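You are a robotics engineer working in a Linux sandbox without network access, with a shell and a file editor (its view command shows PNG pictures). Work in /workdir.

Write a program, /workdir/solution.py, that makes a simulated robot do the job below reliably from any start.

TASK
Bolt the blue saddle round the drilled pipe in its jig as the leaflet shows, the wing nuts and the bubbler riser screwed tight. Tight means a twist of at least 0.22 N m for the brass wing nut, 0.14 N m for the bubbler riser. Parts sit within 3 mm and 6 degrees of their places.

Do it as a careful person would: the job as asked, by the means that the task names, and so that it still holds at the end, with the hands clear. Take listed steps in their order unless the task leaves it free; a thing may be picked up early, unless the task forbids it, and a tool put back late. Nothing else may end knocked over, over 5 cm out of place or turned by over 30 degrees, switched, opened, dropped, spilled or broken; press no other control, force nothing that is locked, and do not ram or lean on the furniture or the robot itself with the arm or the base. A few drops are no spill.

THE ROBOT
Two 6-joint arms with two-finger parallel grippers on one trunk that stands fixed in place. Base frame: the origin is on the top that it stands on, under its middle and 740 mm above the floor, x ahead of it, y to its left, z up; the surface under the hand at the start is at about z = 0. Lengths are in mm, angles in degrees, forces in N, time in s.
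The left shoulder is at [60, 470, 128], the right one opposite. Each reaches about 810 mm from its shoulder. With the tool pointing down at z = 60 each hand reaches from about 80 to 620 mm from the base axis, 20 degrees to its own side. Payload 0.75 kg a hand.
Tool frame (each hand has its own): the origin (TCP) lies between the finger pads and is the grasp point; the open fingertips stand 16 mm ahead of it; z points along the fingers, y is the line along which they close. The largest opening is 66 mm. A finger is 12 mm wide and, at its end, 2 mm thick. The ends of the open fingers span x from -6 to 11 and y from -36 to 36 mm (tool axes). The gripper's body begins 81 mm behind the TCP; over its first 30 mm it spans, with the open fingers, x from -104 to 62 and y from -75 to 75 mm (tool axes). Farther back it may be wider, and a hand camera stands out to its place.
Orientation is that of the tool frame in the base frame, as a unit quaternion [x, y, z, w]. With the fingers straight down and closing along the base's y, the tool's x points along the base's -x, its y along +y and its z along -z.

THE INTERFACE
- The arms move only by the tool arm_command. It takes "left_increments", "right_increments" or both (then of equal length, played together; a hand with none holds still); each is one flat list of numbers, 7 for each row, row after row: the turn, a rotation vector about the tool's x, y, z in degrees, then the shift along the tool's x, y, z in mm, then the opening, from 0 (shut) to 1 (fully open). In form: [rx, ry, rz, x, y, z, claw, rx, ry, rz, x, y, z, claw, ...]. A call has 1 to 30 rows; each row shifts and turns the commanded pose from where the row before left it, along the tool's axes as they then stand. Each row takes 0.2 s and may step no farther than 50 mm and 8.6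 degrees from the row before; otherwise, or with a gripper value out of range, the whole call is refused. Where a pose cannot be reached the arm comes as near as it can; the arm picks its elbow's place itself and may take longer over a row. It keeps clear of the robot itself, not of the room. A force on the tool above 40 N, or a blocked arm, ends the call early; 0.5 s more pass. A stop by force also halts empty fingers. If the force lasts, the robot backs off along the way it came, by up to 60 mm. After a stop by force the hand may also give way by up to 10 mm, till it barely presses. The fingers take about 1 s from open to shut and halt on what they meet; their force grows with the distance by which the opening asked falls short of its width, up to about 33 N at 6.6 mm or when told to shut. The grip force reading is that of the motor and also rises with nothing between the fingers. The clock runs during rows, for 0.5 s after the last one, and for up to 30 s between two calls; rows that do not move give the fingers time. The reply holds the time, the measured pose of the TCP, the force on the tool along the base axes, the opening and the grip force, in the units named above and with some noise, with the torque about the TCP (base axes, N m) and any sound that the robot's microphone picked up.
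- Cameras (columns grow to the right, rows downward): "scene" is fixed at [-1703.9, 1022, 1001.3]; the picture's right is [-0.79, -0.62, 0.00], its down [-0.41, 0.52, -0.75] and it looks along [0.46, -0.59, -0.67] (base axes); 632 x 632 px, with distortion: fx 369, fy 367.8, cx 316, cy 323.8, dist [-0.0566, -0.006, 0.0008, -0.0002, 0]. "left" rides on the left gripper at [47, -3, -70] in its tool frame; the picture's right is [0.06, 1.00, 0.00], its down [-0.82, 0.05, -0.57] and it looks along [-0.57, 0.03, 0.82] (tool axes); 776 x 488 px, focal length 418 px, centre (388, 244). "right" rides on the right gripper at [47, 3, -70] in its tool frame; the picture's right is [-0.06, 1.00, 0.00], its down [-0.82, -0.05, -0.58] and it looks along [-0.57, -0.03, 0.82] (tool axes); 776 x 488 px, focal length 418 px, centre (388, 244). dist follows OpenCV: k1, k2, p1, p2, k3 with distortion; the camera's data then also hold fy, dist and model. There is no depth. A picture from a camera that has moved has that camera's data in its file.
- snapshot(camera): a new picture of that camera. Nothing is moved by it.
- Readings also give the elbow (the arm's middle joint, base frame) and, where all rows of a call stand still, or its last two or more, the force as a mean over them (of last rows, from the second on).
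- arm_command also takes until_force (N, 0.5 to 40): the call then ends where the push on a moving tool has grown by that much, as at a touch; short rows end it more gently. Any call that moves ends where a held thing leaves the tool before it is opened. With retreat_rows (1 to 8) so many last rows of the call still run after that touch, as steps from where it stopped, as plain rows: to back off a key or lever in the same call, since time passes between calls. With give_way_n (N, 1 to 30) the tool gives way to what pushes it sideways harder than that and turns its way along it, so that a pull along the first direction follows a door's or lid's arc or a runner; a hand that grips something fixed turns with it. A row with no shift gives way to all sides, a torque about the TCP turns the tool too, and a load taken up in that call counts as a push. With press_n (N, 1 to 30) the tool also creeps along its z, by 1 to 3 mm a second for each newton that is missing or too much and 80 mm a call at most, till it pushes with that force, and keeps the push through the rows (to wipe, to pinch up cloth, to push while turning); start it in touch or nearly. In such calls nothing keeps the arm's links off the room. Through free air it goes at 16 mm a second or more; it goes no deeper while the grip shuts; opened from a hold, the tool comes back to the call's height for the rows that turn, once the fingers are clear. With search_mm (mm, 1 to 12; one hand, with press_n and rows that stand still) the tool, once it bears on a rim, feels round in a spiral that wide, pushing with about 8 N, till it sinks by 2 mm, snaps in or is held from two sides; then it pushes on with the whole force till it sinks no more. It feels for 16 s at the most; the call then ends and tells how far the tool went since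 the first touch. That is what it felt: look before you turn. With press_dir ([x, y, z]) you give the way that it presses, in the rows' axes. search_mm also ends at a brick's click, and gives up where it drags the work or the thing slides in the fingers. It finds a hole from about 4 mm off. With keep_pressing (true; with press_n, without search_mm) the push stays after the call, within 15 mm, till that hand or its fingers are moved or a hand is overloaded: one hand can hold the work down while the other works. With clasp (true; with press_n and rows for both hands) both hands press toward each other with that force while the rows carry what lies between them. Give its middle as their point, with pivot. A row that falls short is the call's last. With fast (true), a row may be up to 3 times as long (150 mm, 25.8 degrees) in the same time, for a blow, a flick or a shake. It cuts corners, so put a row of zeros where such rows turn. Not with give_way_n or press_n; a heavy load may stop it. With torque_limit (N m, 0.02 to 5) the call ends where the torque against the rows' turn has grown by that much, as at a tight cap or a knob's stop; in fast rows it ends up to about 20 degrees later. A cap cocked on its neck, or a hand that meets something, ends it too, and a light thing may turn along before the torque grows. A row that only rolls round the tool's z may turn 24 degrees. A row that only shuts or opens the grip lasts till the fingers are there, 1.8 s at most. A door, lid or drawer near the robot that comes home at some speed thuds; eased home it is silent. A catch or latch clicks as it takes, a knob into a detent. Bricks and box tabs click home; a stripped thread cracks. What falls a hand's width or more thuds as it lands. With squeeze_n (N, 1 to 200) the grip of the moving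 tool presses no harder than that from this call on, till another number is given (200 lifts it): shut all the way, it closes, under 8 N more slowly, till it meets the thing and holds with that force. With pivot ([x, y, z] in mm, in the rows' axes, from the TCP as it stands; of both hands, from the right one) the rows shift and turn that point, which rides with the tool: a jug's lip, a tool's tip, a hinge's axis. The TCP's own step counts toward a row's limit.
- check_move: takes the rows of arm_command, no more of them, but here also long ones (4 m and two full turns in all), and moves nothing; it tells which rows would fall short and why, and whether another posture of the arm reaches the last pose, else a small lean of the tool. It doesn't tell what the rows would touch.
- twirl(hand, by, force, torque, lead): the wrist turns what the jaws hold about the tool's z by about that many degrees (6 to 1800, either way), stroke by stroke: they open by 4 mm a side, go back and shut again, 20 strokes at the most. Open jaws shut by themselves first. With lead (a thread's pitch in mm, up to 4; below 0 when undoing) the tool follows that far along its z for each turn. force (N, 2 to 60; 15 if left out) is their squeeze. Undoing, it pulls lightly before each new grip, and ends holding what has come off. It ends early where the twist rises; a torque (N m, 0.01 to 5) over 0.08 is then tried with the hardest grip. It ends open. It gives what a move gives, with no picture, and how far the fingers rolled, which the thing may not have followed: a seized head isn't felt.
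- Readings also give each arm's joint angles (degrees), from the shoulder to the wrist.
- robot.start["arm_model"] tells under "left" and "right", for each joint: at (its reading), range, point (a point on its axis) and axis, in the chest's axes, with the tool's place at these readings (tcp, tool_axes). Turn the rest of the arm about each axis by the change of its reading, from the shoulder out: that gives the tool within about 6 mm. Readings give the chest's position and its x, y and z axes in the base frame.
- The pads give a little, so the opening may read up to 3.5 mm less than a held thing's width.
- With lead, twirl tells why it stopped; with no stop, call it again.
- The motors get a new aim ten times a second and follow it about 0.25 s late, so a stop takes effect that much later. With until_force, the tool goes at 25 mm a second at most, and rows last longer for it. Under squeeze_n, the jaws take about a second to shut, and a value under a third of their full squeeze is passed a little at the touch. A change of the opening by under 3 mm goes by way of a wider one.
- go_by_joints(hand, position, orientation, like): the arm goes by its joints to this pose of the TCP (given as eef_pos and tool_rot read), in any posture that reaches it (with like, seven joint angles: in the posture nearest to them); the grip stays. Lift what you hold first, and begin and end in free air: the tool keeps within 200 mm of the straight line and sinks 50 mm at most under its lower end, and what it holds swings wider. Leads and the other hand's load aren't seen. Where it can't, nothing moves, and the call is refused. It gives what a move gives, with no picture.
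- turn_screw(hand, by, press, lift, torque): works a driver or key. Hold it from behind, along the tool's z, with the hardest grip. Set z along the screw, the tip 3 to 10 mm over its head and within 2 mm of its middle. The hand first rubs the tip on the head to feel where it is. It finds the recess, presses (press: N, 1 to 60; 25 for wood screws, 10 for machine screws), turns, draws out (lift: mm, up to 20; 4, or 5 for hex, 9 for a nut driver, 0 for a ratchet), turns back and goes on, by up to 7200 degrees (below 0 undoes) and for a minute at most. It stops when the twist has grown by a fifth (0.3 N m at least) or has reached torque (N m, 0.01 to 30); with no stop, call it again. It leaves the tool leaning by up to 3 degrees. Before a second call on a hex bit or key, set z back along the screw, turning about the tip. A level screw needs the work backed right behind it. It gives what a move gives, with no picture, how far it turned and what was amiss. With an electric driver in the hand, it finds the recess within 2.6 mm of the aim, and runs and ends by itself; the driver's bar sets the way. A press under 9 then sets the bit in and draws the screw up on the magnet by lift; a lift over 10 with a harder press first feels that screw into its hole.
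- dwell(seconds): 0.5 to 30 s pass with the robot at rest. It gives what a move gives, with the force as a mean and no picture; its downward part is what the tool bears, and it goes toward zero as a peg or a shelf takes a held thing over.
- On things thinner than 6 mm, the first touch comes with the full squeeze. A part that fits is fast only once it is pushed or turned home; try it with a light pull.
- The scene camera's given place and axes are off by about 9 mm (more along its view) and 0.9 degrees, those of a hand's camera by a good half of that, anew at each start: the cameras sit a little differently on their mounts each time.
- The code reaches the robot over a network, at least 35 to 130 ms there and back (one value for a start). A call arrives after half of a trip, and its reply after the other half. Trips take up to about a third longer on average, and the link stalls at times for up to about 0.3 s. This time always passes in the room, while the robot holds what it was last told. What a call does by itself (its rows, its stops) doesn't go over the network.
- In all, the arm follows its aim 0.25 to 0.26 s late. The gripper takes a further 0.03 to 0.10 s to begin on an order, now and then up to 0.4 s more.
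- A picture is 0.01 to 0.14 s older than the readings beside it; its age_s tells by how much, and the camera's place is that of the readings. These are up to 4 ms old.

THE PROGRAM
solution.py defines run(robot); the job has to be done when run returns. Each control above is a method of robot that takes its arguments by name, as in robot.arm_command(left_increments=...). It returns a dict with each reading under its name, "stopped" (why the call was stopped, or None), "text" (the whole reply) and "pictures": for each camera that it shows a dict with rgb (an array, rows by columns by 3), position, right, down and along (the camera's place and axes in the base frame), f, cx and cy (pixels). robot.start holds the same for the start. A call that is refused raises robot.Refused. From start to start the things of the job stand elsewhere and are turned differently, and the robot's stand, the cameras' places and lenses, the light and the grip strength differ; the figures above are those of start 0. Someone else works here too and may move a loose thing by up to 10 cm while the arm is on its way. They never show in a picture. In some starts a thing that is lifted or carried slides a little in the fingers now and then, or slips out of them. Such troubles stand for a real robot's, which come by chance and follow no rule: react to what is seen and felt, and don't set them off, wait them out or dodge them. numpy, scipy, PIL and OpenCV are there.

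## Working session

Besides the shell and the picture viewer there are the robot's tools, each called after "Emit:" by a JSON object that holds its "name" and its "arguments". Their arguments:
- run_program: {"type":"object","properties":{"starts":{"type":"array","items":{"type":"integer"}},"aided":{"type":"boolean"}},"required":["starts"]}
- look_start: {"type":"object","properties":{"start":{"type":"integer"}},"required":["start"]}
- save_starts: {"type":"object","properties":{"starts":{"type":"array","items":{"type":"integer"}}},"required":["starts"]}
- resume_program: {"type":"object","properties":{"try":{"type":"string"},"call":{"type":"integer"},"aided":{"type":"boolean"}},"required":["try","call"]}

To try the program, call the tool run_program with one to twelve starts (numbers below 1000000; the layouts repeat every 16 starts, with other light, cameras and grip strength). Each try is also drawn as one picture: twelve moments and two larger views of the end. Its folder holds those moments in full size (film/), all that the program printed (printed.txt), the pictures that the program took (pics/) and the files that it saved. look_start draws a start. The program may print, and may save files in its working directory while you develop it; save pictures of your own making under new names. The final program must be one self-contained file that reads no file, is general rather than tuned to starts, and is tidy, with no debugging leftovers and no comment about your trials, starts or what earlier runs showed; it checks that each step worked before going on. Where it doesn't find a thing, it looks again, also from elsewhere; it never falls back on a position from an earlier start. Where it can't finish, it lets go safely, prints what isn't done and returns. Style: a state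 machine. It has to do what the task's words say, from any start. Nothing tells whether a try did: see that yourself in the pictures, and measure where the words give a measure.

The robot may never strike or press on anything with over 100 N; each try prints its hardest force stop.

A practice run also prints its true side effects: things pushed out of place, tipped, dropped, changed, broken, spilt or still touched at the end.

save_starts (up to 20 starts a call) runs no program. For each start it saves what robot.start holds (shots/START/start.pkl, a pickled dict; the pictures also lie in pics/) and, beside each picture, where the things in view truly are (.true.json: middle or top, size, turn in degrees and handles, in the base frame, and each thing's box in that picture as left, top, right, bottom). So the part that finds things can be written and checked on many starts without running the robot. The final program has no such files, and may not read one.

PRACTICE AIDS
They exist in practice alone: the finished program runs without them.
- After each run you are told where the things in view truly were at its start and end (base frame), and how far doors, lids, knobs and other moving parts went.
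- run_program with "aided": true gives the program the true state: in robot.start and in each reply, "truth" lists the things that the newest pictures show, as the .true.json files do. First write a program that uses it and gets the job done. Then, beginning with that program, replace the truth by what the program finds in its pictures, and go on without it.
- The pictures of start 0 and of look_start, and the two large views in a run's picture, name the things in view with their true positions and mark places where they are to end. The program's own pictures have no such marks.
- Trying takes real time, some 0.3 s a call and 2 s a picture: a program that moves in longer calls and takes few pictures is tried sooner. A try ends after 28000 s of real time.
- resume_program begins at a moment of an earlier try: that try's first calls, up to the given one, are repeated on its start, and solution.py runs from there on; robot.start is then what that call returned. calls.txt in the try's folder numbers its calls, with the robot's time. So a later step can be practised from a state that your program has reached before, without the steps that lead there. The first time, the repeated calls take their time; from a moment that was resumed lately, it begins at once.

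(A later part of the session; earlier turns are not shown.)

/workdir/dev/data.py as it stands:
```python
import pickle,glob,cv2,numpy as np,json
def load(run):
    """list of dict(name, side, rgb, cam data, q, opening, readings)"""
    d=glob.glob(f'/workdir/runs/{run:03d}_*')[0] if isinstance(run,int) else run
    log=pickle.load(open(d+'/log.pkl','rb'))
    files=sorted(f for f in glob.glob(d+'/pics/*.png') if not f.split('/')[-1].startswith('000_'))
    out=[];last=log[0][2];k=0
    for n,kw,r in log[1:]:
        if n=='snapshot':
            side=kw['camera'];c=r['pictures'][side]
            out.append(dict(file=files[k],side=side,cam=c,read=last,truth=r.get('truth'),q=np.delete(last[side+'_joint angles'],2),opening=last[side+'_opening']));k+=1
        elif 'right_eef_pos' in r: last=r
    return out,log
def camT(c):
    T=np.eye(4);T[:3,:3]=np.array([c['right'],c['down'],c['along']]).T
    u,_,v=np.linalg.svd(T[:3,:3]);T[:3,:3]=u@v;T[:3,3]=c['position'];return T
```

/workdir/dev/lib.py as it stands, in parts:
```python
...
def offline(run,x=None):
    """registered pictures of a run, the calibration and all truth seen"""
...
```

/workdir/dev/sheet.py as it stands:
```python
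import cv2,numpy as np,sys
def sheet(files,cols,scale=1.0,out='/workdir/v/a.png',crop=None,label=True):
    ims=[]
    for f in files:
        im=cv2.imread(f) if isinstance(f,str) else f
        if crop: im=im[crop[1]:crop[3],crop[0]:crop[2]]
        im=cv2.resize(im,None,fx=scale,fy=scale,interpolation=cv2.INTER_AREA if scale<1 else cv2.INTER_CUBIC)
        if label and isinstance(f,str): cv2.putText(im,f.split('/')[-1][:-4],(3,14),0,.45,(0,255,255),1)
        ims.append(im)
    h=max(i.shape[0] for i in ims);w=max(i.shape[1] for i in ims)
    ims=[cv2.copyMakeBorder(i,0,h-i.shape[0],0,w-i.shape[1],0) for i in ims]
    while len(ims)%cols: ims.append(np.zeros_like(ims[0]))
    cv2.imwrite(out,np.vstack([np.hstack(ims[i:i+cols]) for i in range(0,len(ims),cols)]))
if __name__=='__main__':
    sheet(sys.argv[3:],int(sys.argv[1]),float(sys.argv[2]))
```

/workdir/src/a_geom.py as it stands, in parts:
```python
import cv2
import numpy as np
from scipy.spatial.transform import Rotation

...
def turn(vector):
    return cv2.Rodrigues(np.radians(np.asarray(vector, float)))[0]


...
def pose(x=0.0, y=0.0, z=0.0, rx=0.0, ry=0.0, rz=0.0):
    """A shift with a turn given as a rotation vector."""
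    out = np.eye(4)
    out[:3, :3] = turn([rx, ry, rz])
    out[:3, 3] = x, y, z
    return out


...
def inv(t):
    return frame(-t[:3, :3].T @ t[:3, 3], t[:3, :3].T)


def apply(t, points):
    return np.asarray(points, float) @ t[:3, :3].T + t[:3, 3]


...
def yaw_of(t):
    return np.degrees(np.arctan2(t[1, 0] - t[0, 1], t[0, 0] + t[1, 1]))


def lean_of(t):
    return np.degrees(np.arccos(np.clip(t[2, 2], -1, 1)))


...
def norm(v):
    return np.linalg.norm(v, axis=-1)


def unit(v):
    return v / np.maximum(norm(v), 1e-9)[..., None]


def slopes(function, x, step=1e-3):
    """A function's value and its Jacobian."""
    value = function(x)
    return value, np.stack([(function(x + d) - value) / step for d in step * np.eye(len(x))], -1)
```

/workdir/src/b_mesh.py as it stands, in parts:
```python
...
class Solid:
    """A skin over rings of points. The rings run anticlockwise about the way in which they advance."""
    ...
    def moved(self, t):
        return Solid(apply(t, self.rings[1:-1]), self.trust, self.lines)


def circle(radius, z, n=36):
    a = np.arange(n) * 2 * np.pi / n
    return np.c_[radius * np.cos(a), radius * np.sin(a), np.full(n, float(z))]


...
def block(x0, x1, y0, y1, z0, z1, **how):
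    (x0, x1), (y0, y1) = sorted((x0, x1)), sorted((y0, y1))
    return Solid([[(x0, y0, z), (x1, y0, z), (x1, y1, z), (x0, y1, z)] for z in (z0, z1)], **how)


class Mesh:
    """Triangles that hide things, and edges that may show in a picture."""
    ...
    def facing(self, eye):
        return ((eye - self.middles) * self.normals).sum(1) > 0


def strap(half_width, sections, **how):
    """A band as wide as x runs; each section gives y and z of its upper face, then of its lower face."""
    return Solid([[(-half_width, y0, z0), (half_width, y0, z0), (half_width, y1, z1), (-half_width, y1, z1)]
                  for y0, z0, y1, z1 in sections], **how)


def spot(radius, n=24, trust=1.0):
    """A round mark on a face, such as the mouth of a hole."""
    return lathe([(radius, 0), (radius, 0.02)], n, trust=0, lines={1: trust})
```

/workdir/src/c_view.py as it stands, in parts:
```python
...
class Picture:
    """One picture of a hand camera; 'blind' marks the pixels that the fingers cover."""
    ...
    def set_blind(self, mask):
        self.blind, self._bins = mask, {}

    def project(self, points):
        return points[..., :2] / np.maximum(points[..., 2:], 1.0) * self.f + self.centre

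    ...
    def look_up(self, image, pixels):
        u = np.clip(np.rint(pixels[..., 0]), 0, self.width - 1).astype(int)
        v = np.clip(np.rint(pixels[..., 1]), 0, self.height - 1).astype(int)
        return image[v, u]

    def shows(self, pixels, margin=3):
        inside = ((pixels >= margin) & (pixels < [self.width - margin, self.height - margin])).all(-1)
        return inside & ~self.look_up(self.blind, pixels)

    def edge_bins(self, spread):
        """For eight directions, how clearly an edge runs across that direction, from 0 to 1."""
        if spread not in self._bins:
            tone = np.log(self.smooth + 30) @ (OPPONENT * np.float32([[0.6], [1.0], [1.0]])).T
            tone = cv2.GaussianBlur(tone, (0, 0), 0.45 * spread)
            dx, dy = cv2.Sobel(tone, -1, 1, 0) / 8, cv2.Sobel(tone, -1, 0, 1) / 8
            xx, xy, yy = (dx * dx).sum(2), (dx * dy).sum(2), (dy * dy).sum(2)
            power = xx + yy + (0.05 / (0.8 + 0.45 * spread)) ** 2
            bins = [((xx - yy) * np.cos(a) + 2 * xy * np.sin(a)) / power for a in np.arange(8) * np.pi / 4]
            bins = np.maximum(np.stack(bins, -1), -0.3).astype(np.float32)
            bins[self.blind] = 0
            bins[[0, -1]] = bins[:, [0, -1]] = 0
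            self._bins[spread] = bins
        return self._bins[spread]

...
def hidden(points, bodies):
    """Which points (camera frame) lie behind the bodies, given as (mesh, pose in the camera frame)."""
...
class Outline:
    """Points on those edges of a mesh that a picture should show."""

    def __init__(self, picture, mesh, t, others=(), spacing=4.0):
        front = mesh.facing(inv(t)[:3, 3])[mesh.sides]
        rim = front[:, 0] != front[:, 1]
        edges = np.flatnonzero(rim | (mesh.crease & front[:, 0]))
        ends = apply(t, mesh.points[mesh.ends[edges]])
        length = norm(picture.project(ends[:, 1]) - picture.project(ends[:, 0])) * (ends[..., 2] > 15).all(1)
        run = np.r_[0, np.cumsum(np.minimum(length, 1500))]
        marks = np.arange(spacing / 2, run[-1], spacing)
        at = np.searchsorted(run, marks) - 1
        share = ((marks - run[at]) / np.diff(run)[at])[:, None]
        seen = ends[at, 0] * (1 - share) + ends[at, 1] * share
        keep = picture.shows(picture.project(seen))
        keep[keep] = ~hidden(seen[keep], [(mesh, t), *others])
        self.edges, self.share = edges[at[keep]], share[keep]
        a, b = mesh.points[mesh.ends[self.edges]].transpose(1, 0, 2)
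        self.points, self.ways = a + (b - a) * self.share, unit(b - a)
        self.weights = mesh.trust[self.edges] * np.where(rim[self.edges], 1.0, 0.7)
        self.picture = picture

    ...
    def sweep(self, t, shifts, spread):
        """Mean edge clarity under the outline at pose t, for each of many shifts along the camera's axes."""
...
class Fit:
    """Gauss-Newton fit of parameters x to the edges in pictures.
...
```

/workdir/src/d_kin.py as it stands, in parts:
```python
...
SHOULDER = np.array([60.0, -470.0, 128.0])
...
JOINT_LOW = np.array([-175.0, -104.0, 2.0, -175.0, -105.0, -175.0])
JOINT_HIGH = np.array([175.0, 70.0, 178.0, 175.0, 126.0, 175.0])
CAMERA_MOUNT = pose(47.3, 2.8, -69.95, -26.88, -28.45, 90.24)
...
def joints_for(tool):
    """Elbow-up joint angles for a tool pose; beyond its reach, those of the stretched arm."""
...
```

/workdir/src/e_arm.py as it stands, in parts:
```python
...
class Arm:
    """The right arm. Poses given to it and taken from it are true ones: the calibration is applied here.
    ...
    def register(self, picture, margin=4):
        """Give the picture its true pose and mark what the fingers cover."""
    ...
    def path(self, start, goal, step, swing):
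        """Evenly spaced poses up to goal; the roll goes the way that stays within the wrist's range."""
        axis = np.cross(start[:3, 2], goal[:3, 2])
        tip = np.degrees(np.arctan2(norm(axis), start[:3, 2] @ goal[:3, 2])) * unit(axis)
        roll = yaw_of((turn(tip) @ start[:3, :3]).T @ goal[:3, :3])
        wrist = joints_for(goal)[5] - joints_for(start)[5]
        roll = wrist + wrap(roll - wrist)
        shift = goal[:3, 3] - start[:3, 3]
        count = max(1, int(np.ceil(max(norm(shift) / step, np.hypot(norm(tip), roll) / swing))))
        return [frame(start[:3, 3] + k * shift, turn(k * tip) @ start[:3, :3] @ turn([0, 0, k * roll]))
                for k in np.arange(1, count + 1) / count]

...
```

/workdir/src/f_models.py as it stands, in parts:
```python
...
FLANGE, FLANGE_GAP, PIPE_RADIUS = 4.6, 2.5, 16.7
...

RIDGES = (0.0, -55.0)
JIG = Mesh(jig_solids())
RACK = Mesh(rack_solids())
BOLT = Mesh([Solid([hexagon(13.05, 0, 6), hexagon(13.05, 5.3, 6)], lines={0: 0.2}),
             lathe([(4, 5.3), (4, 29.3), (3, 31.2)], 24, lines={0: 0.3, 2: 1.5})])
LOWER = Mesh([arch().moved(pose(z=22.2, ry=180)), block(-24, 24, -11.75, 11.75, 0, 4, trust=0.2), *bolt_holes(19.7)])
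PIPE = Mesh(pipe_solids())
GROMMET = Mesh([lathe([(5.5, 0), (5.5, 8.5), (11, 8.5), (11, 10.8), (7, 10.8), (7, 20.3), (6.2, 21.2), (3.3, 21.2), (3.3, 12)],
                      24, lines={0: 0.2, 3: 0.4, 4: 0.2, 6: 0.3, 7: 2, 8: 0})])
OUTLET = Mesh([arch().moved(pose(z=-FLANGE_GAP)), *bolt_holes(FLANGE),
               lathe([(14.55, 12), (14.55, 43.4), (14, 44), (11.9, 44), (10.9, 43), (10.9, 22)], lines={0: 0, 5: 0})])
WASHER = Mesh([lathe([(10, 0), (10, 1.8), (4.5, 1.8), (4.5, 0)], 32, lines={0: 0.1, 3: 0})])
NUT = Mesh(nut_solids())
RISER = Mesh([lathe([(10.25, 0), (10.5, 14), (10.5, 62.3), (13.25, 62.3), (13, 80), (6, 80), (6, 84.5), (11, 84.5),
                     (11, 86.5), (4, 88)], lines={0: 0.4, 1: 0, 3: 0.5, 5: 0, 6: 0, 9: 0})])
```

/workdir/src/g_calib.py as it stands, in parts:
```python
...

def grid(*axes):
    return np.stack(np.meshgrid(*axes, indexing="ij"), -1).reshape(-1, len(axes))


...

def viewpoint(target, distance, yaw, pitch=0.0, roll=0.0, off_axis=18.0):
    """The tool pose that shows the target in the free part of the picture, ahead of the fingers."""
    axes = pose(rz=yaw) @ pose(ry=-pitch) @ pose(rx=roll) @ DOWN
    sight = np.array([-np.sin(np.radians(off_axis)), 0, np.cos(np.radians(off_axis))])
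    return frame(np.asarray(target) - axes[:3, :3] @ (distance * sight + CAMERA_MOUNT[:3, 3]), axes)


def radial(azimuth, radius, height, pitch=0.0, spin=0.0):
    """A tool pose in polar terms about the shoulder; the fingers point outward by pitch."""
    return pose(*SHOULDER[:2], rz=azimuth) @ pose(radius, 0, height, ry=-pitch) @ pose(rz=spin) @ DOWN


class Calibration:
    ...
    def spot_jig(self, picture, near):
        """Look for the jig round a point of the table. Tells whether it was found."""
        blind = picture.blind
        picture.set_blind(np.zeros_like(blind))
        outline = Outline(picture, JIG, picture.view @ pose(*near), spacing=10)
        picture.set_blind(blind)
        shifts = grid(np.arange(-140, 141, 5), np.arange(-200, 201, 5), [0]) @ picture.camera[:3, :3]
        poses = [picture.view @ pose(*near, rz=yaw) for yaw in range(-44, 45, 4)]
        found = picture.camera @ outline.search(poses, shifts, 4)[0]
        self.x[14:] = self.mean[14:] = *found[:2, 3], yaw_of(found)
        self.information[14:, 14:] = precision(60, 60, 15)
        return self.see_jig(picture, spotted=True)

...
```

View /workdir/v/a.png

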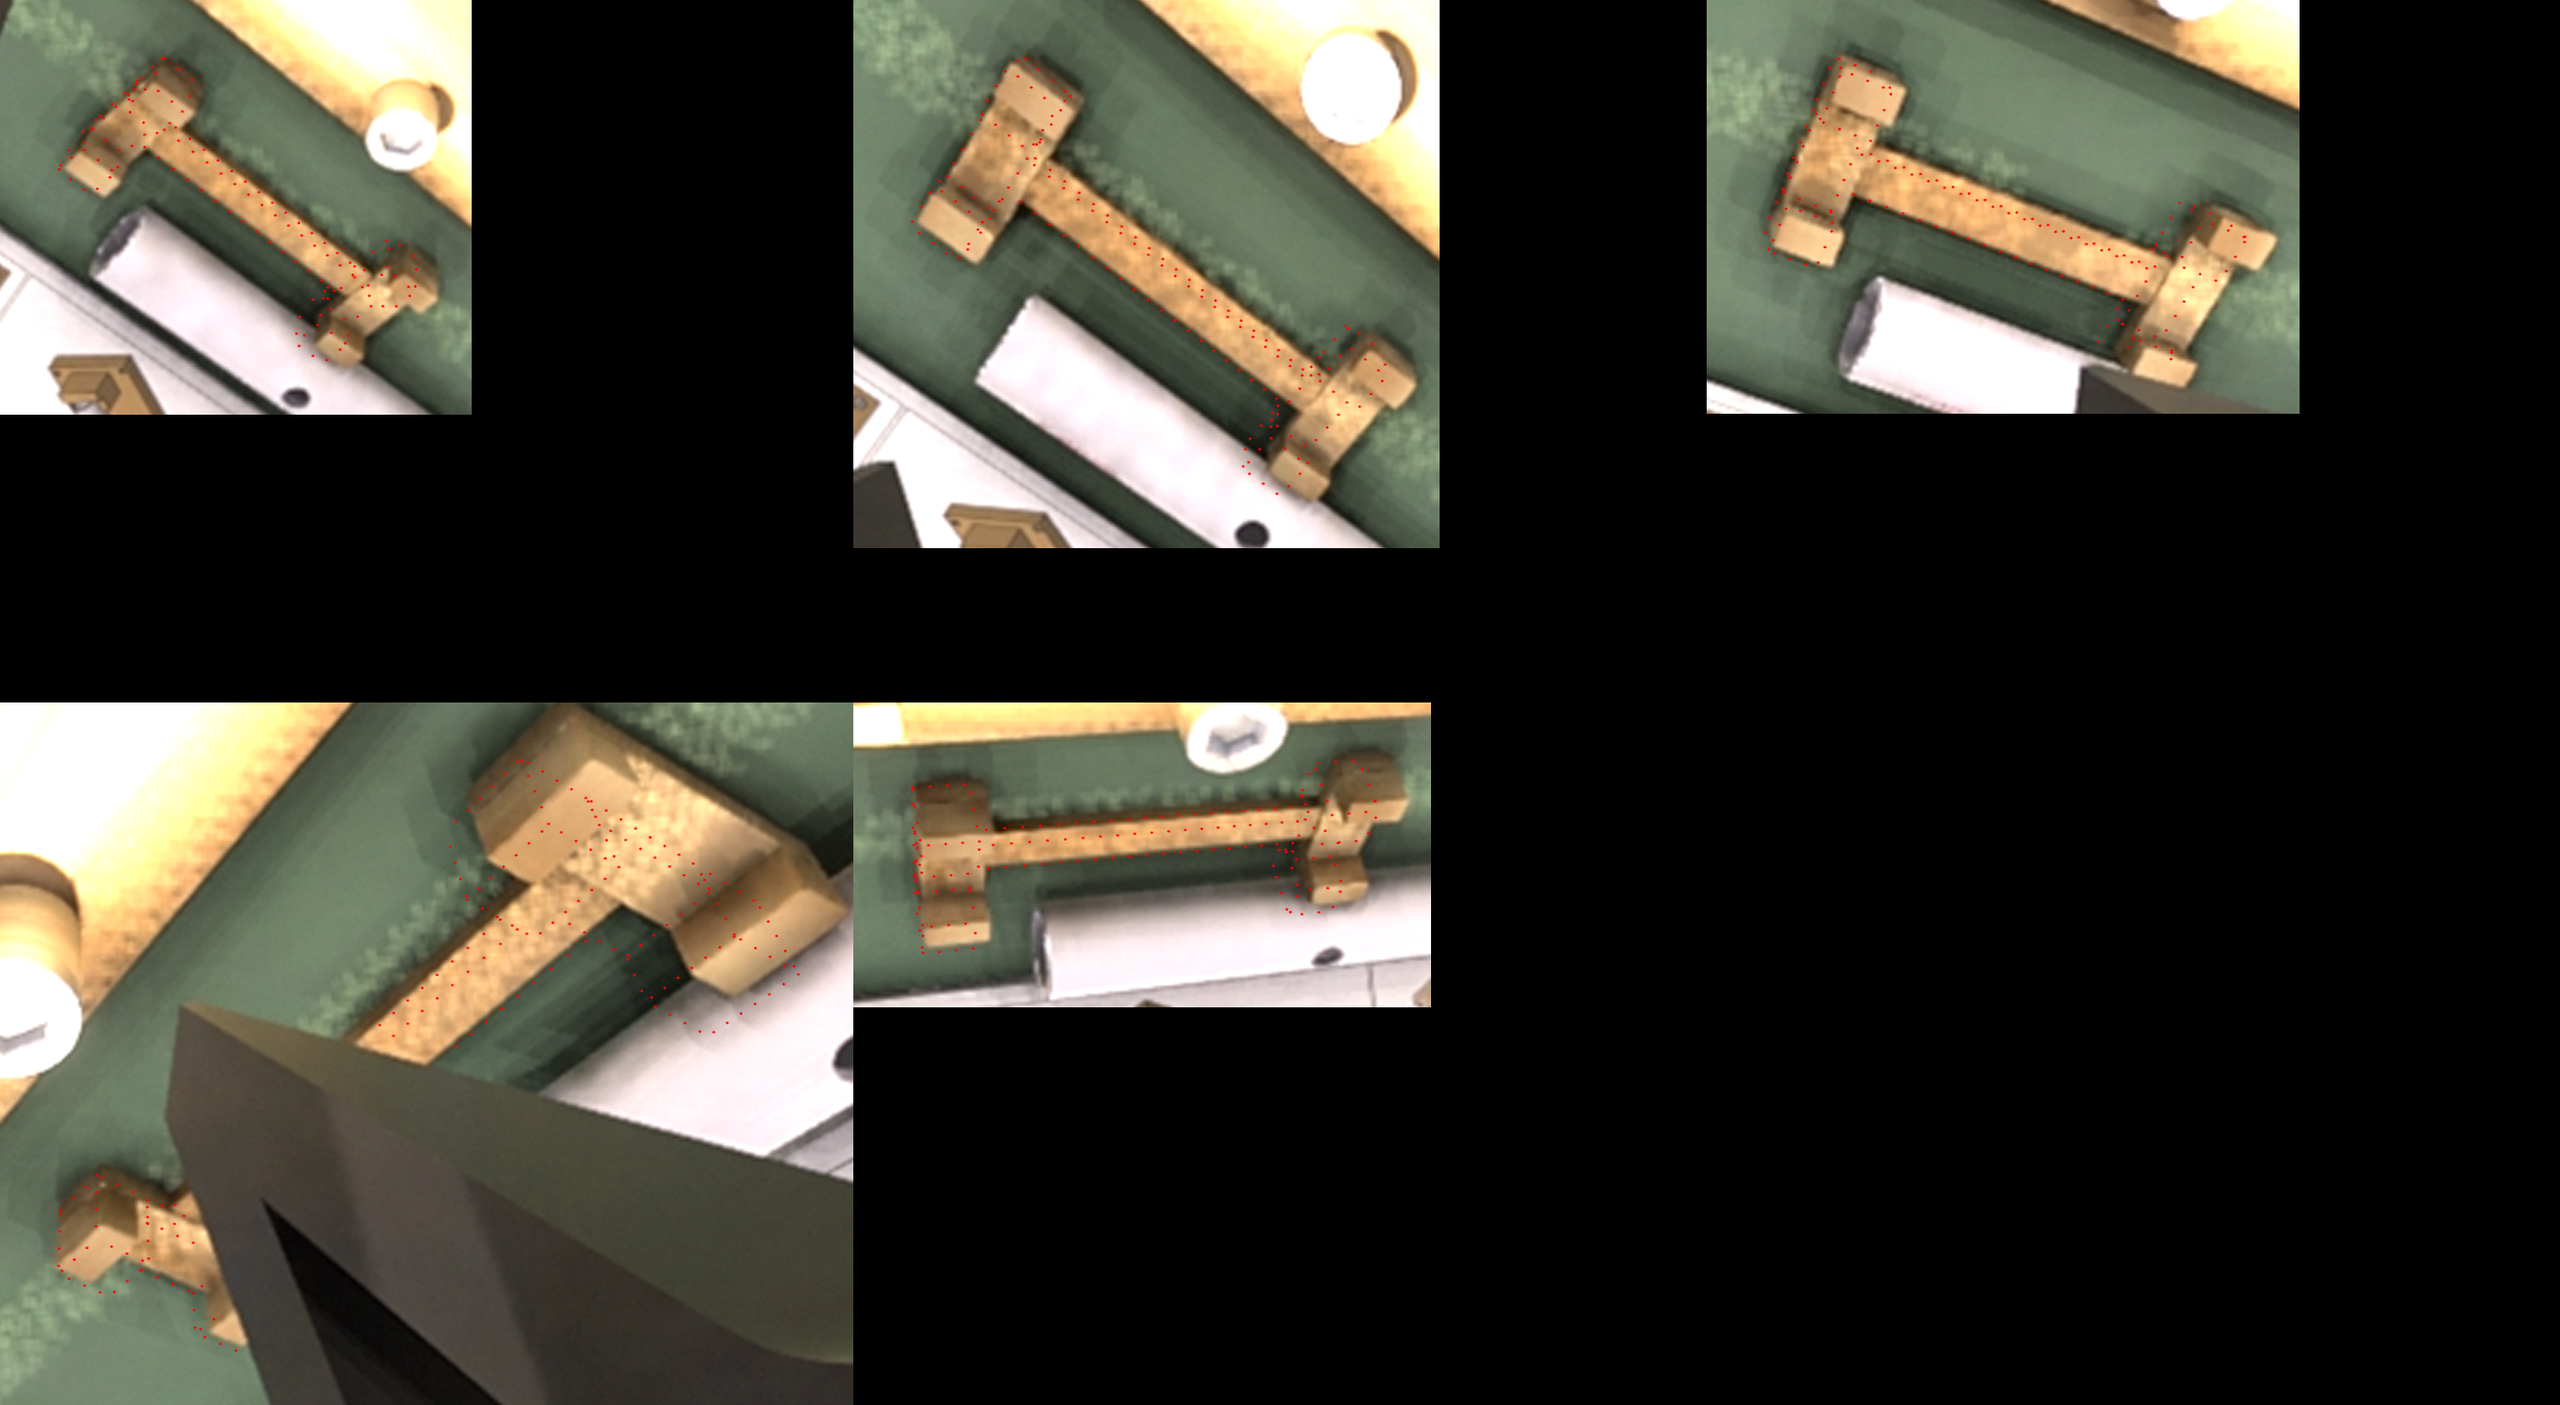

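```bash
cd /workdir; python3 - <<'E'
import re
p='src/a_geom.py';s=open(p).read()
s=s.replace("import cv2\nimport numpy as np\nfrom scipy.spatial.transform import Rotation","from functools import cached_property\n\nimport cv2\nimport numpy as np\nfrom scipy.spatial import ConvexHull\nfrom scipy.spatial.transform import Rotation")
s=s.replace('''def slopes(''','''def swing_to(a, b):
    """The least turn, as a rotation vector, that takes direction a to direction b."""
    axis = np.cross(a, b)
    return np.degrees(np.arctan2(norm(axis), np.dot(a, b))) * (unit(axis) if norm(axis) > 1e-9 else np.array([1.0, 0, 0]))


def grid(*axes):
    return np.stack(np.meshgrid(*axes, indexing="ij"), -1).reshape(-1, len(axes))


def about(span, step):
    """Evenly spaced numbers from -span to span."""
    return step * np.arange(-int(span / step), int(span / step) + 1)


def precision(*sigmas):
    return np.diag(1 / np.concatenate([np.atleast_1d(s) for s in sigmas]).astype(float) ** 2)


def slopes(''')
open(p,'w').write(s)
p='src/g_calib.py';s=open(p).read()
a=s.index('def grid');b=s.index('def viewpoint');s=s[:a]+s[b:];open(p,'w').write(s)
p='src/e_arm.py';s=open(p).read()
s=s.replace('''        axis = np.cross(start[:3, 2], goal[:3, 2])
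        tip = np.degrees(np.arctan2(norm(axis), start[:3, 2] @ goal[:3, 2])) * unit(axis)
''','''        tip = swing_to(start[:3, 2], goal[:3, 2])
''');open(p,'w').write(s)
p='src/b_mesh.py';s=open(p).read()
s=s.replace('''        return Solid(apply(t, self.rings[1:-1]), self.trust, self.lines)
''','''        return Solid(apply(t, self.rings[1:-1]), self.trust, self.lines)

    @cached_property
    def planes(self):
        """Outward normals and offsets of its hull."""
        return np.unique(ConvexHull(self.rings.reshape(-1, 3)).equations.round(3), axis=0)
''')
s=s.replace('''        return ((eye - self.middles) * self.normals).sum(1) > 0
''','''        return ((eye - self.middles) * self.normals).sum(1) > 0

    @cached_property
    def cloud(self):
        """Points spread evenly over the surface."""
        spacing = np.clip(np.ptp(self.points, axis=0).max() / 50, 2, 12)
        points = []
        for a, b, c, d in self.points[self.quads]:
            u, v = grid(*(np.linspace(0, 1, 2 + int(max(norm(e), norm(f)) / spacing))
                          for e, f in ((b - a, c - d), (d - a, c - b)))).T[..., None]
            points.append((a + (b - a) * u) * (1 - v) + (d + (c - d) * u) * v)
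        points = np.concatenate(points)
        return points[np.unique(np.rint(points / spacing), axis=0, return_index=True)[1]]

    @cached_property
    def box(self):
        return block(*np.c_[self.points.min(0), self.points.max(0)].ravel())
''')
open(p,'w').write(s)
p='src/f_models.py';s=open(p).read()
s=s.replace('''RIDGES = (0.0, -55.0)
''','''def cradle_solids():
    """The pipe rest: two V-blocks on a bar."""
    cheek = Solid([[(x, 19.5, 4), (x, 28, 12.5), (x, 19.5, 21), (x, 11, 12.5)] for x in (-10, 10)])
    solids = [block(-55, 55, -7, 7, 0, 8, lines={0: 0.3})]
    for x in (-65, 65):
        solids += [block(x - 10, x + 10, -28, 28, 0, 8, trust=0.5), cheek.moved(pose(x)), cheek.moved(pose(x, rz=180))]
    return solids


RIDGES = (0.0, -55.0)
CRADLE = Mesh(cradle_solids())
LEAFLET = Mesh([Solid([[(0, y, 0), (193, y, 0), (153, y, 265)] for y in (210, -210)], lines={0: 0.3, 1: 0.3})])
''')
open(p,'w').write(s)
p='src/c_view.py';s=open(p).read()
s=s.replace('''    def edge_bins(''','''    def silhouette(self, bodies, margin=0):
        """The pixels that bodies cover, given as (mesh, pose in the camera frame)."""
        mask = np.zeros((self.height, self.width), np.uint8)
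        for mesh, t in bodies:
            quads = apply(t, mesh.points)[mesh.quads[mesh.facing(inv(t)[:3, 3])]]
            for quad in self.project(quads[(quads[..., 2] > 5).all(1)]):
                cv2.fillConvexPoly(mask, np.rint(quad).astype(np.int32), 1)
        return cv2.dilate(mask, cv2.getStructuringElement(cv2.MORPH_ELLIPSE, (2 * margin + 1,) * 2)) > 0

    @cached_property
    def chroma(self):
        """Red and blue against green, on a log scale."""
        tone = np.log(self.smooth + 20)
        return tone[..., ::2] - tone[..., 1:2]

    def likeness(self, hues, pixels):
        """How much the pixels look like one of the hues, from 0 to 1."""
        chroma = self.look_up(self.chroma, pixels)
        return np.max([np.exp(-0.5 * (norm(chroma - hue[:2]) / hue[2]) ** 2) for hue in hues], 0)

    def edge_bins(''')
s=s.replace('''    def __init__(self, picture, mesh, t, others=(), spacing=4.0):
        front''','''    def __init__(self, picture, mesh, t, others=(), spacing=4.0, whole=False):
        front''')
s=s.replace("keep = picture.shows(picture.project(seen))","keep = picture.shows(picture.project(seen)) | whole")
open(p,'w').write(s)
p='src/g_calib.py';s=open(p).read()
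s=s.replace('''        blind = picture.blind
        picture.set_blind(np.zeros_like(blind))
        outline = Outline(picture, JIG, picture.view @ pose(*near), spacing=10)
        picture.set_blind(blind)
''','''        outline = Outline(picture, JIG, picture.view @ pose(*near), spacing=10, whole=True)
''');open(p,'w').write(s)
E
cat > src/h_kinds.py <<'E'
# ---------------------------------------------------------------- kinds of things

PALE, WOOD, BRASS = (0.0, 0.0, 0.085), (0.15, -0.3, 0.12), (0.1, -0.58, 0.2)
ORANGE, GREEN, BLUE = (0.65, -0.42, 0.24), (-0.52, -0.45, 0.19), (-0.4, 0.48, 0.25)


class Kind:
    """How to know a thing: its shape, its hues, the turn after which it looks the same, the heights it may stand at."""

    def __init__(self, name, mesh, hues, period, radius, heights=(0.0,)):
        self.name, self.mesh, self.hues, self.period, self.radius, self.heights = name, mesh, hues, period, radius, heights
        self.middle = (mesh.points.min(0) + mesh.points.max(0)) / 2
        self.size = norm(mesh.points - self.middle).max()

    def yaws(self, period):
        count = int(np.ceil(np.radians(period) * self.size / 5))
        return np.arange(max(count, 1)) * period / max(count, 1)

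    @cached_property
    def upright(self):
        """Its poses when it stands as it should, with its middle over the origin."""
        return [pose(z=z, rz=yaw) for z in self.heights for yaw in self.yaws(self.period)]

    @cached_property
    def rests(self):
        """The other ways in which it can lie on the table, the steadiest first."""
        planes = ConvexHull(self.mesh.points).equations
        centre = self.mesh.cloud.mean(0)
        depths = -(planes[:, :3] @ centre + planes[:, 3])
        stable = ((centre + depths[:, None] * planes[:, :3]) @ planes[:, :3].T + planes[:, 3]).max(1) < 0.4
        rests, known = [], [np.array([0, 0, -1.0])]
        for plane in planes[stable][np.argsort(depths[stable])]:
            down = plane[:3]
            twins = [turn([0, 0, a]) @ down for a in np.arange(0, 360, self.period or 5)]
            if (np.array(twins) @ np.array(known).T).max() < np.cos(np.radians(14)):
                known.append(down)
                rest = pose(0, 0, -plane[3], *swing_to(down, [0, 0, -1]))
                rests.append(pose(*-apply(rest, self.middle)[:2]) @ rest)
        return rests

    @cached_property
    def fallen(self):
        return [pose(rz=yaw) @ rest for rest in self.rests for yaw in self.yaws(360)]


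BOLTS = Kind("bolt", BOLT, [PALE], 60, 7)
LOWERS = Kind("lower saddle half", LOWER, [BLUE], 180, 32)
PIPES = Kind("pipe", PIPE, [PALE], 180, 28, (PIPE_RADIUS, 25.0))
GROMMETS = Kind("grommet", GROMMET, [ORANGE], 0, 9, (0.0, 8.0))
OUTLETS = Kind("saddle outlet", OUTLET, [BLUE], 180, 32)
WASHERS = Kind("washer", WASHER, [PALE], 0, 9, (0.0, 16.0))
NUTS = Kind("wing nut", NUT, [BRASS], 180, 9)
RISERS = Kind("bubbler riser", RISER, [PALE, GREEN], 0, 11)
RACKS = Kind("washer board", RACK, [WOOD], 360, 35)
CRADLES = Kind("pipe rest", CRADLE, [WOOD], 180, 35)


class Thing:
    def __init__(self, mesh, place, kind=None, merit=1.0):
        self.mesh, self.pose, self.kind, self.merit = mesh, place, kind, merit

    @property
    def middle(self):
        return apply(self.pose, self.kind.middle)

    def body(self, picture):
        return self.mesh, picture.view @ self.pose
E
cat > src/i_find.py <<'E'
# ---------------------------------------------------------------- finding things in pictures

def hiders(picture, thing, others):
    """Those of the other things that may stand between the camera and this one."""
    eye, sight = picture.camera[:3, 3], thing.middle - picture.camera[:3, 3]
    line = eye + np.linspace(0, 1, 30)[:, None] * sight
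    near = []
    for other in others:
        planes = other.mesh.box.planes
        if (apply(inv(other.pose), line) @ planes[:, :3].T + planes[:, 3]).max(1).min() < thing.kind.size:
            near.append(other.body(picture))
    return near


def best_views(pictures, thing, others, count):
    """The pictures that show most of a thing."""
    points = apply(thing.pose, thing.mesh.cloud[::max(1, len(thing.mesh.cloud) // 40)])
    worth = []
    for picture in pictures:
        seen = apply(picture.view, points)
        shown = picture.shows(picture.project(seen)) & (seen[:, 2] > 20)
        shown[shown] = ~hidden(seen[shown], hiders(picture, thing, others))
        worth.append((shown.mean() > 0.4) * shown.mean() ** 2 / norm(seen.mean(0)))
    return [pictures[i] for i in np.argsort(worth)[::-1][:count] if worth[i] > 0]


def hue_share(pictures, thing, others=()):
    """The share of a thing's visible surface that has its hues."""
    shares = []
    for picture in pictures:
        mask = picture.silhouette([thing.body(picture)]) & ~picture.blind
        pixels = np.argwhere(cv2.erode(mask.astype(np.uint8), np.ones((3, 3))))[:, ::-1]
        shares += [picture.likeness(thing.kind.hues, pixels).mean()] if len(pixels) else []
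    return float(np.mean(shares)) if shares else 0.0


def refine(pictures, thing, sigmas, others=(), reaches=(4, 2.5, 1.5, 1.0, 1.0)):
    """The thing fitted to the pictures. The sigmas tell how far it may be off along and about the base's axes."""
    centre = pose(*thing.middle)
    screens = [(p, *body, False) for p in pictures for body in hiders(p, thing, others)]

    def placed(x):
        return centre @ pose(*x) @ inv(centre) @ thing.pose

    fit = Fit(lambda x: [(p, thing.mesh, p.view @ placed(x), True) for p in pictures] + screens,
              np.zeros(6), np.zeros(6), precision(sigmas), reaches, spacing=3.0 if thing.kind.size < 30 else 6.0)
    support = sum(fit.support[i] * fit.seen[i] for i in fit.seen) / (sum(fit.seen.values()) + 15)
    fitted = Thing(thing.mesh, placed(fit.x), thing.kind)
    fitted.support, fitted.share = support, hue_share(pictures, fitted)
    fitted.merit = support * min(1.0, 0.3 + 1.5 * fitted.share)
    return fitted


def identify(pictures, kind, point, span, attitudes, others=(), keep=2):
    """The likeliest pose of a thing whose middle lies within span of a point of the table, or None."""
    views = best_views(pictures, Thing(kind.mesh, pose(*point) @ attitudes[0], kind), others, 3)
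    if not views:
        return None
    scale = min(norm(apply(p.view, [*point, 10])) for p in views) / views[0].f
    spread = 4 if max(kind.size / 12, span / 8) > 2 * scale else 2
    shifts = grid(*[about(span, 0.8 * spread * scale)] * 2, [0])
    ranking = []
    for attitude in attitudes:
        start = pose(*point) @ attitude
        outlines = [Outline(p, kind.mesh, p.view @ start, spacing=max(3, kind.size / scale / 9)) for p in views]
        merit = sum(o.weights.sum() * o.sweep(o.picture.view @ start, shifts @ o.picture.camera[:3, :3], spread)
                    for o in outlines) / (sum(o.weights.sum() for o in outlines) + 5)
        ranking.append((merit.max(), pose(*shifts[merit.argmax()]) @ start))
    ranking.sort(key=lambda entry: -entry[0])
    fits = []
    for _, place in ranking[:keep]:
        lean = 0.5 if lean_of(place) < 1 else 5
        fits.append(refine(views, Thing(kind.mesh, place, kind), (5, 5, 1.5, lean, lean, 10), others))
    return max(fits, key=lambda thing: thing.merit)


def blobs(pictures, kind, known, area, count):
    """Points of the table, within area (x0, x1, y0, y1), round which the pictures show a kind's hues."""
    xs, ys = np.arange(*area[:2], 2.0), np.arange(*area[2:], 2.0)
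    points = grid(xs, ys, [min(kind.middle[2], 10) + np.mean(kind.heights)])
    total, views = np.zeros(len(points)), np.zeros(len(points))
    for picture in pictures:
        seen = apply(picture.view, points)
        pixels = picture.project(seen)
        shown = np.flatnonzero(picture.shows(pixels) & (seen[:, 2] > 20))
        shown = shown[~picture.look_up(picture.silhouette([t.body(picture) for t in known], 2), pixels[shown])]
        weight = (300 / norm(seen[shown])) ** 2
        total[shown] += weight * picture.likeness(kind.hues, pixels[shown])
        views[shown] += weight

    def mean_within(radius):
        top, bottom = (cv2.GaussianBlur(a.reshape(len(xs), -1), (0, 0), radius / 4) for a in (total, views))
        return top / (bottom + 0.25)

    merit = mean_within(kind.radius) - mean_within(3 * kind.radius)
    found = []
    while len(found) < count and merit.max() > 0.03:
        found.append(points[merit.argmax(), :2])
        merit.ravel()[norm(points[:, :2] - found[-1]) < 1.8 * kind.radius] = 0
    return found


def search(pictures, kind, known, area, count=6, fallen=False):
    """Things of a kind in an area, the likeliest first."""
    attitudes = kind.upright + (kind.fallen if fallen else [])
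    span = 9 if kind.size < 50 else 0.45 * kind.size
    found = [identify(pictures, kind, point, span, attitudes, known) for point in blobs(pictures, kind, known, area, count)]
    found = sorted(filter(None, found), key=lambda thing: -thing.merit)
    return [thing for i, thing in enumerate(found) if all(norm(thing.middle - t.middle) > 12 for t in found[:i])]


def spot_leaflet(pictures, near):
    """The leaflet that stands behind the work."""
    shifts, best = grid(about(130, 3), about(260, 8), [0]), (0, pose(*near))
    for yaw in about(7.5, 1.5):
        start = pose(*near, rz=yaw)
        merit = sum(Outline(p, LEAFLET, p.view @ start, spacing=25, whole=True).sweep(
            p.view @ start, shifts @ p.camera[:3, :3], 4) for p in pictures)
        best = max(best, (merit.max(), pose(*shifts[merit.argmax()]) @ start), key=lambda entry: entry[0])
    return Thing(LEAFLET, best[1], merit=best[0])
E
cat > dev/d5.py <<'E'
from lib import *
import time
for k in (BOLTS,LOWERS,GROMMETS,OUTLETS,WASHERS,NUTS,RISERS): print(k.name,len(k.upright),len(k.fallen),[(round(lean_of(r)),round(r[2,3],1)) for r in k.rests])
for s in sys.argv[1:]:
    A,C,P,T=offline(f'runs/009_start{s}');t0=time.time()
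    L=spot_leaflet(P[3:6],(530,-200));print('leaflet',L.pose[:2,3],yaw_of(L.pose),L.merit,[(o['centre'],o['yaw']) for o in T if o['name']=='saddle leaflet'],time.time()-t0)
    known=[Thing(JIG,C.jig),L];area=(40,560,-660,180)
    for kind,n,name,c in ((PIPES,1,'drilled pipe',3),(OUTLETS,1,'saddle outlet',3),(LOWERS,1,'lower saddle half',3),(RACKS,1,'washer board',4),(CRADLES,1,'pipe rest',4),(RISERS,1,'bubbler riser',8),(GROMMETS,1,'orange grommet',4),(NUTS,2,'brass wing nut',8),(BOLTS,2,'saddle bolt',10),(WASHERS,2,'saddle washer',10)):
        t0=time.time();F=search(P,kind,[k for k in known if not(k.kind is RACKS and kind in(GROMMETS,WASHERS))],area,c);known+=F[:n]
        tr=np.array([o['centre'] for o in T if o['name']==name])
        print(f'{kind.name:18s}{time.time()-t0:4.1f}s',' '.join(f"[{'OK' if norm(tr[:,:2]-f.middle[:2]).min()<22 else 'xx'} {f.middle[0]:.0f},{f.middle[1]:.0f} m{f.merit:.2f} s{f.support:.2f} h{f.share:.2f}]" for f in F[:n+2]))
E
python3 dev/d5.py 0 2 5 13
```

```text
bolt 4 88 [(96, np.float64(7.0)), (98, np.float64(8.2)), (98, np.float64(8.2)), (180, np.float64(31.2))]
lower saddle half 38 150 [(180, np.float64(19.7)), (90, np.float64(24.0))]
grommet 2 64 [(113, np.float64(14.2)), (180, np.float64(21.2)), (57, np.float64(4.6)), (90, np.float64(10.9))]
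saddle outlet 40 474 [(90, np.float64(24.0)), (111, np.float64(29.2)), (180, np.float64(44.0)), (135, np.float64(40.9)), (138, np.float64(41.9)), (138, np.float64(41.9))]
washer 2 26 [(180, np.float64(1.8)), (90, np.float64(10.0))]
wing nut 12 192 [(97, np.float64(8.0)), (97, np.float64(8.0)), (117, np.float64(11.8)), (61, np.float64(7.0)), (61, np.float64(7.0)), (59, np.float64(7.0)), (180, np.float64(22.6)), (122, np.float64(24.7))]
bubbler riser 1 114 [(87, np.float64(10.2)), (168, np.float64(86.9))]
leaflet [ 509. -184.] 0.0 0.68579185 [([607.0, -192.0, 133.0], -91.0)] 0.898435115814209
pipe               4.9s [OK 467,-121 m0.86 s0.86 h0.68] [xx 467,-89 m0.47 s0.47 h0.64] [xx 467,-179 m0.46 s0.46 h0.50]
saddle outlet      2.5s [OK 212,-445 m0.86 s0.86 h0.52] [xx 91,-139 m0.25 s0.25 h0.76] [xx 75,-169 m0.25 s0.25 h0.59]
lower saddle half  1.2s [OK 91,-143 m0.84 s0.84 h0.93]
washer board       4.6s [OK 371,125 m0.84 s0.84 h0.78] [xx 583,-410 m0.29 s0.29 h0.56] [xx 389,-154 m0.24 s0.34 h0.27]
pipe rest          3.1s [xx 222,-553 m0.33 s0.33 h0.46] [xx 422,-164 m0.32 s0.32 h0.53] [xx 580,-367 m0.29 s0.39 h0.30]
bubbler riser      1.2s [OK 434,-501 m0.66 s0.66 h0.78] [xx 247,-614 m0.27 s0.28 h0.44] [xx 518,-149 m0.23 s0.24 h0.44]
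grommet            1.4s [OK 143,138 m0.82 s0.82 h0.77] [xx 333,180 m0.39 s0.45 h0.38] [xx 412,184 m0.24 s0.29 h0.34]
wing nut           2.3s [OK 168,-262 m0.80 s0.80 h0.71] [OK 331,-548 m0.69 s0.69 h0.47] [xx 143,-546 m0.45 s0.45 h0.46] [xx 175,-619 m0.23 s0.27 h0.36]
bolt               2.7s [OK 327,10 m0.65 s0.65 h0.64] [OK 257,171 m0.56 s0.56 h0.69] [xx 513,-382 m0.34 s0.34 h0.79] [xx 367,-628 m0.28 s0.28 h0.71]
washer             1.7s [xx 517,-386 m0.36 s0.36 h0.79] [xx 517,-311 m0.34 s0.34 h0.61] [xx 517,-362 m0.31 s0.31 h0.57] [xx 370,-628 m0.30 s0.30 h0.63]
leaflet [467. -64.] -6.000000000000001 0.30249745 [([608.0, -163.0, 133.0], -90.0)] 0.8403353691101074
pipe               5.4s [OK 424,-114 m0.92 s0.92 h0.91] [xx 429,-65 m0.42 s0.42 h0.62]
saddle outlet      2.5s [OK 138,-300 m0.91 s0.91 h0.50] [xx 174,103 m0.39 s0.39 h0.78] [xx 149,75 m0.24 s0.24 h0.51]
lower saddle half  1.2s [OK 174,99 m0.83 s0.83 h0.85]
washer board       5.3s [OK 330,122 m0.81 s0.81 h0.69] [xx 251,-558 m0.25 s0.34 h0.29] [xx 389,-80 m0.11 s0.21 h0.13]
pipe rest          2.2s [xx 221,-550 m0.26 s0.29 h0.40] [xx 516,-289 m0.16 s0.38 h0.08] [xx 426,-82 m0.08 s0.22 h0.04]
bubbler riser      0.8s [OK 228,-446 m0.75 s0.75 h0.57] [xx 370,-621 m0.23 s0.23 h0.68] [xx 518,-305 m0.23 s0.30 h0.30]
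grommet            1.6s [OK 414,108 m0.63 s0.63 h0.81] [xx 333,182 m0.25 s0.39 h0.23] [xx 402,180 m0.19 s0.29 h0.22]
wing nut           2.2s [OK 358,-405 m0.77 s0.77 h0.72] [OK 497,-408 m0.76 s0.76 h0.66] [xx 270,-600 m0.23 s0.31 h0.30] [xx 220,-603 m0.17 s0.20 h0.36]
bolt               1.8s [OK 448,-316 m0.81 s0.81 h0.63] [OK 377,25 m0.80 s0.80 h0.55] [xx 515,-284 m0.37 s0.37 h0.63] [xx 517,-359 m0.32 s0.32 h0.83]
washer             1.4s [OK 330,122 m0.82 s0.82 h0.81] [OK 275,124 m0.80 s0.80 h0.79] [xx 517,-318 m0.33 s0.33 h0.74] [xx 522,-280 m0.32 s0.42 h0.31]
leaflet [ 488. -160.] -1.5000000000000002 0.7469187 [([578.0, -156.0, 133.0], -90.0)] 0.742067813873291
pipe               4.5s [xx 421,-163 m0.61 s0.61 h0.79] [xx 425,-55 m0.57 s0.57 h0.79] [xx 144,-352 m0.18 s0.27 h0.26]
saddle outlet      3.7s [OK 111,-265 m0.88 s0.88 h0.73] [xx 163,-20 m0.27 s0.27 h0.67] [xx 158,-38 m0.20 s0.20 h0.62]
lower saddle half  1.9s [OK 163,-41 m0.90 s0.90 h0.77] [xx 163,-5 m0.38 s0.38 h0.54] [xx 524,-312 m0.18 s0.30 h0.20]
washer board       5.5s [OK 345,101 m0.92 s0.92 h0.68] [xx 373,99 m0.67 s0.67 h0.65] [xx 556,-380 m0.33 s0.33 h0.58]
pipe rest          3.7s [xx 219,-558 m0.28 s0.39 h0.28] [xx 490,-319 m0.15 s0.33 h0.11] [xx 405,-145 m0.12 s0.24 h0.14]
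bubbler riser      1.4s [xx 496,-149 m0.30 s0.30 h0.50] [xx 497,-131 m0.26 s0.26 h0.56] [xx 210,-571 m0.23 s0.23 h0.67]
grommet            1.5s [OK 440,100 m0.40 s0.40 h0.67] [xx 348,172 m0.37 s0.44 h0.36] [xx 418,169 m0.27 s0.36 h0.30]
wing nut           2.2s [OK 345,-358 m0.87 s0.87 h0.58] [OK 376,-231 m0.86 s0.86 h0.47] [xx 404,-27 m0.24 s0.32 h0.30] [xx 401,-160 m0.23 s0.32 h0.28]
bolt               2.2s [OK 182,-183 m0.81 s0.81 h0.86] [OK 296,41 m0.76 s0.76 h0.75] [xx 494,-286 m0.46 s0.46 h0.60] [xx 489,-367 m0.38 s0.38 h0.87]
washer             1.6s [xx 482,-275 m0.37 s0.37 h0.66] [xx 488,-316 m0.36 s0.36 h0.69] [xx 491,-363 m0.35 s0.35 h0.92] [xx 493,-346 m0.34 s0.34 h0.71]
leaflet [ 509. -312.] 0.0 0.6690604 [([612.0, -326.0, 133.0], -90.0)] 0.7574195861816406
pipe               4.8s [xx 401,-327 m0.54 s0.54 h0.79] [xx 400,-227 m0.53 s0.53 h0.75] [xx 132,-390 m0.29 s0.29 h0.59]
saddle outlet      2.6s [OK 404,-526 m0.81 s0.81 h0.77] [xx 120,-263 m0.28 s0.28 h0.55] [xx 249,134 m0.08 s0.16 h0.13]
lower saddle half  1.4s [OK 121,-263 m0.85 s0.85 h0.61] [xx 111,-227 m0.35 s0.37 h0.43] [xx 255,161 m0.10 s0.19 h0.13]
washer board       4.6s [OK 437,10 m0.83 s0.83 h0.71] [xx 191,-666 m0.36 s0.44 h0.34] [xx 404,-323 m0.23 s0.52 h0.10]
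pipe rest          2.6s [xx 200,-647 m0.21 s0.27 h0.32] [xx 384,-273 m0.10 s0.20 h0.13] [xx 385,-325 m0.09 s0.22 h0.08]
bubbler riser      1.1s [xx 518,-170 m0.28 s0.28 h0.76] [xx 214,-665 m0.21 s0.21 h0.50] [xx 517,-113 m0.16 s0.16 h0.75]
grommet            1.5s [OK 137,116 m0.69 s0.69 h0.70] [xx 330,86 m0.33 s0.35 h0.43] [xx 399,82 m0.29 s0.36 h0.33]
wing nut           2.2s [OK 300,-457 m0.78 s0.78 h0.49] [OK 469,-425 m0.73 s0.73 h0.80] [xx 119,-636 m0.26 s0.31 h0.35] [xx 380,-238 m0.21 s0.26 h0.35]
bolt               2.0s [OK 366,-127 m0.74 s0.74 h0.75] [OK 358,-75 m0.64 s0.64 h0.67] [xx 512,-108 m0.29 s0.29 h0.82] [xx 513,-167 m0.28 s0.28 h0.81]
washer             1.5s [OK 437,10 m0.80 s0.80 h0.78] [xx 518,-157 m0.34 s0.34 h0.96] [xx 513,-129 m0.25 s0.25 h0.82] [xx 363,33 m0.24 s0.24 h0.76]
```

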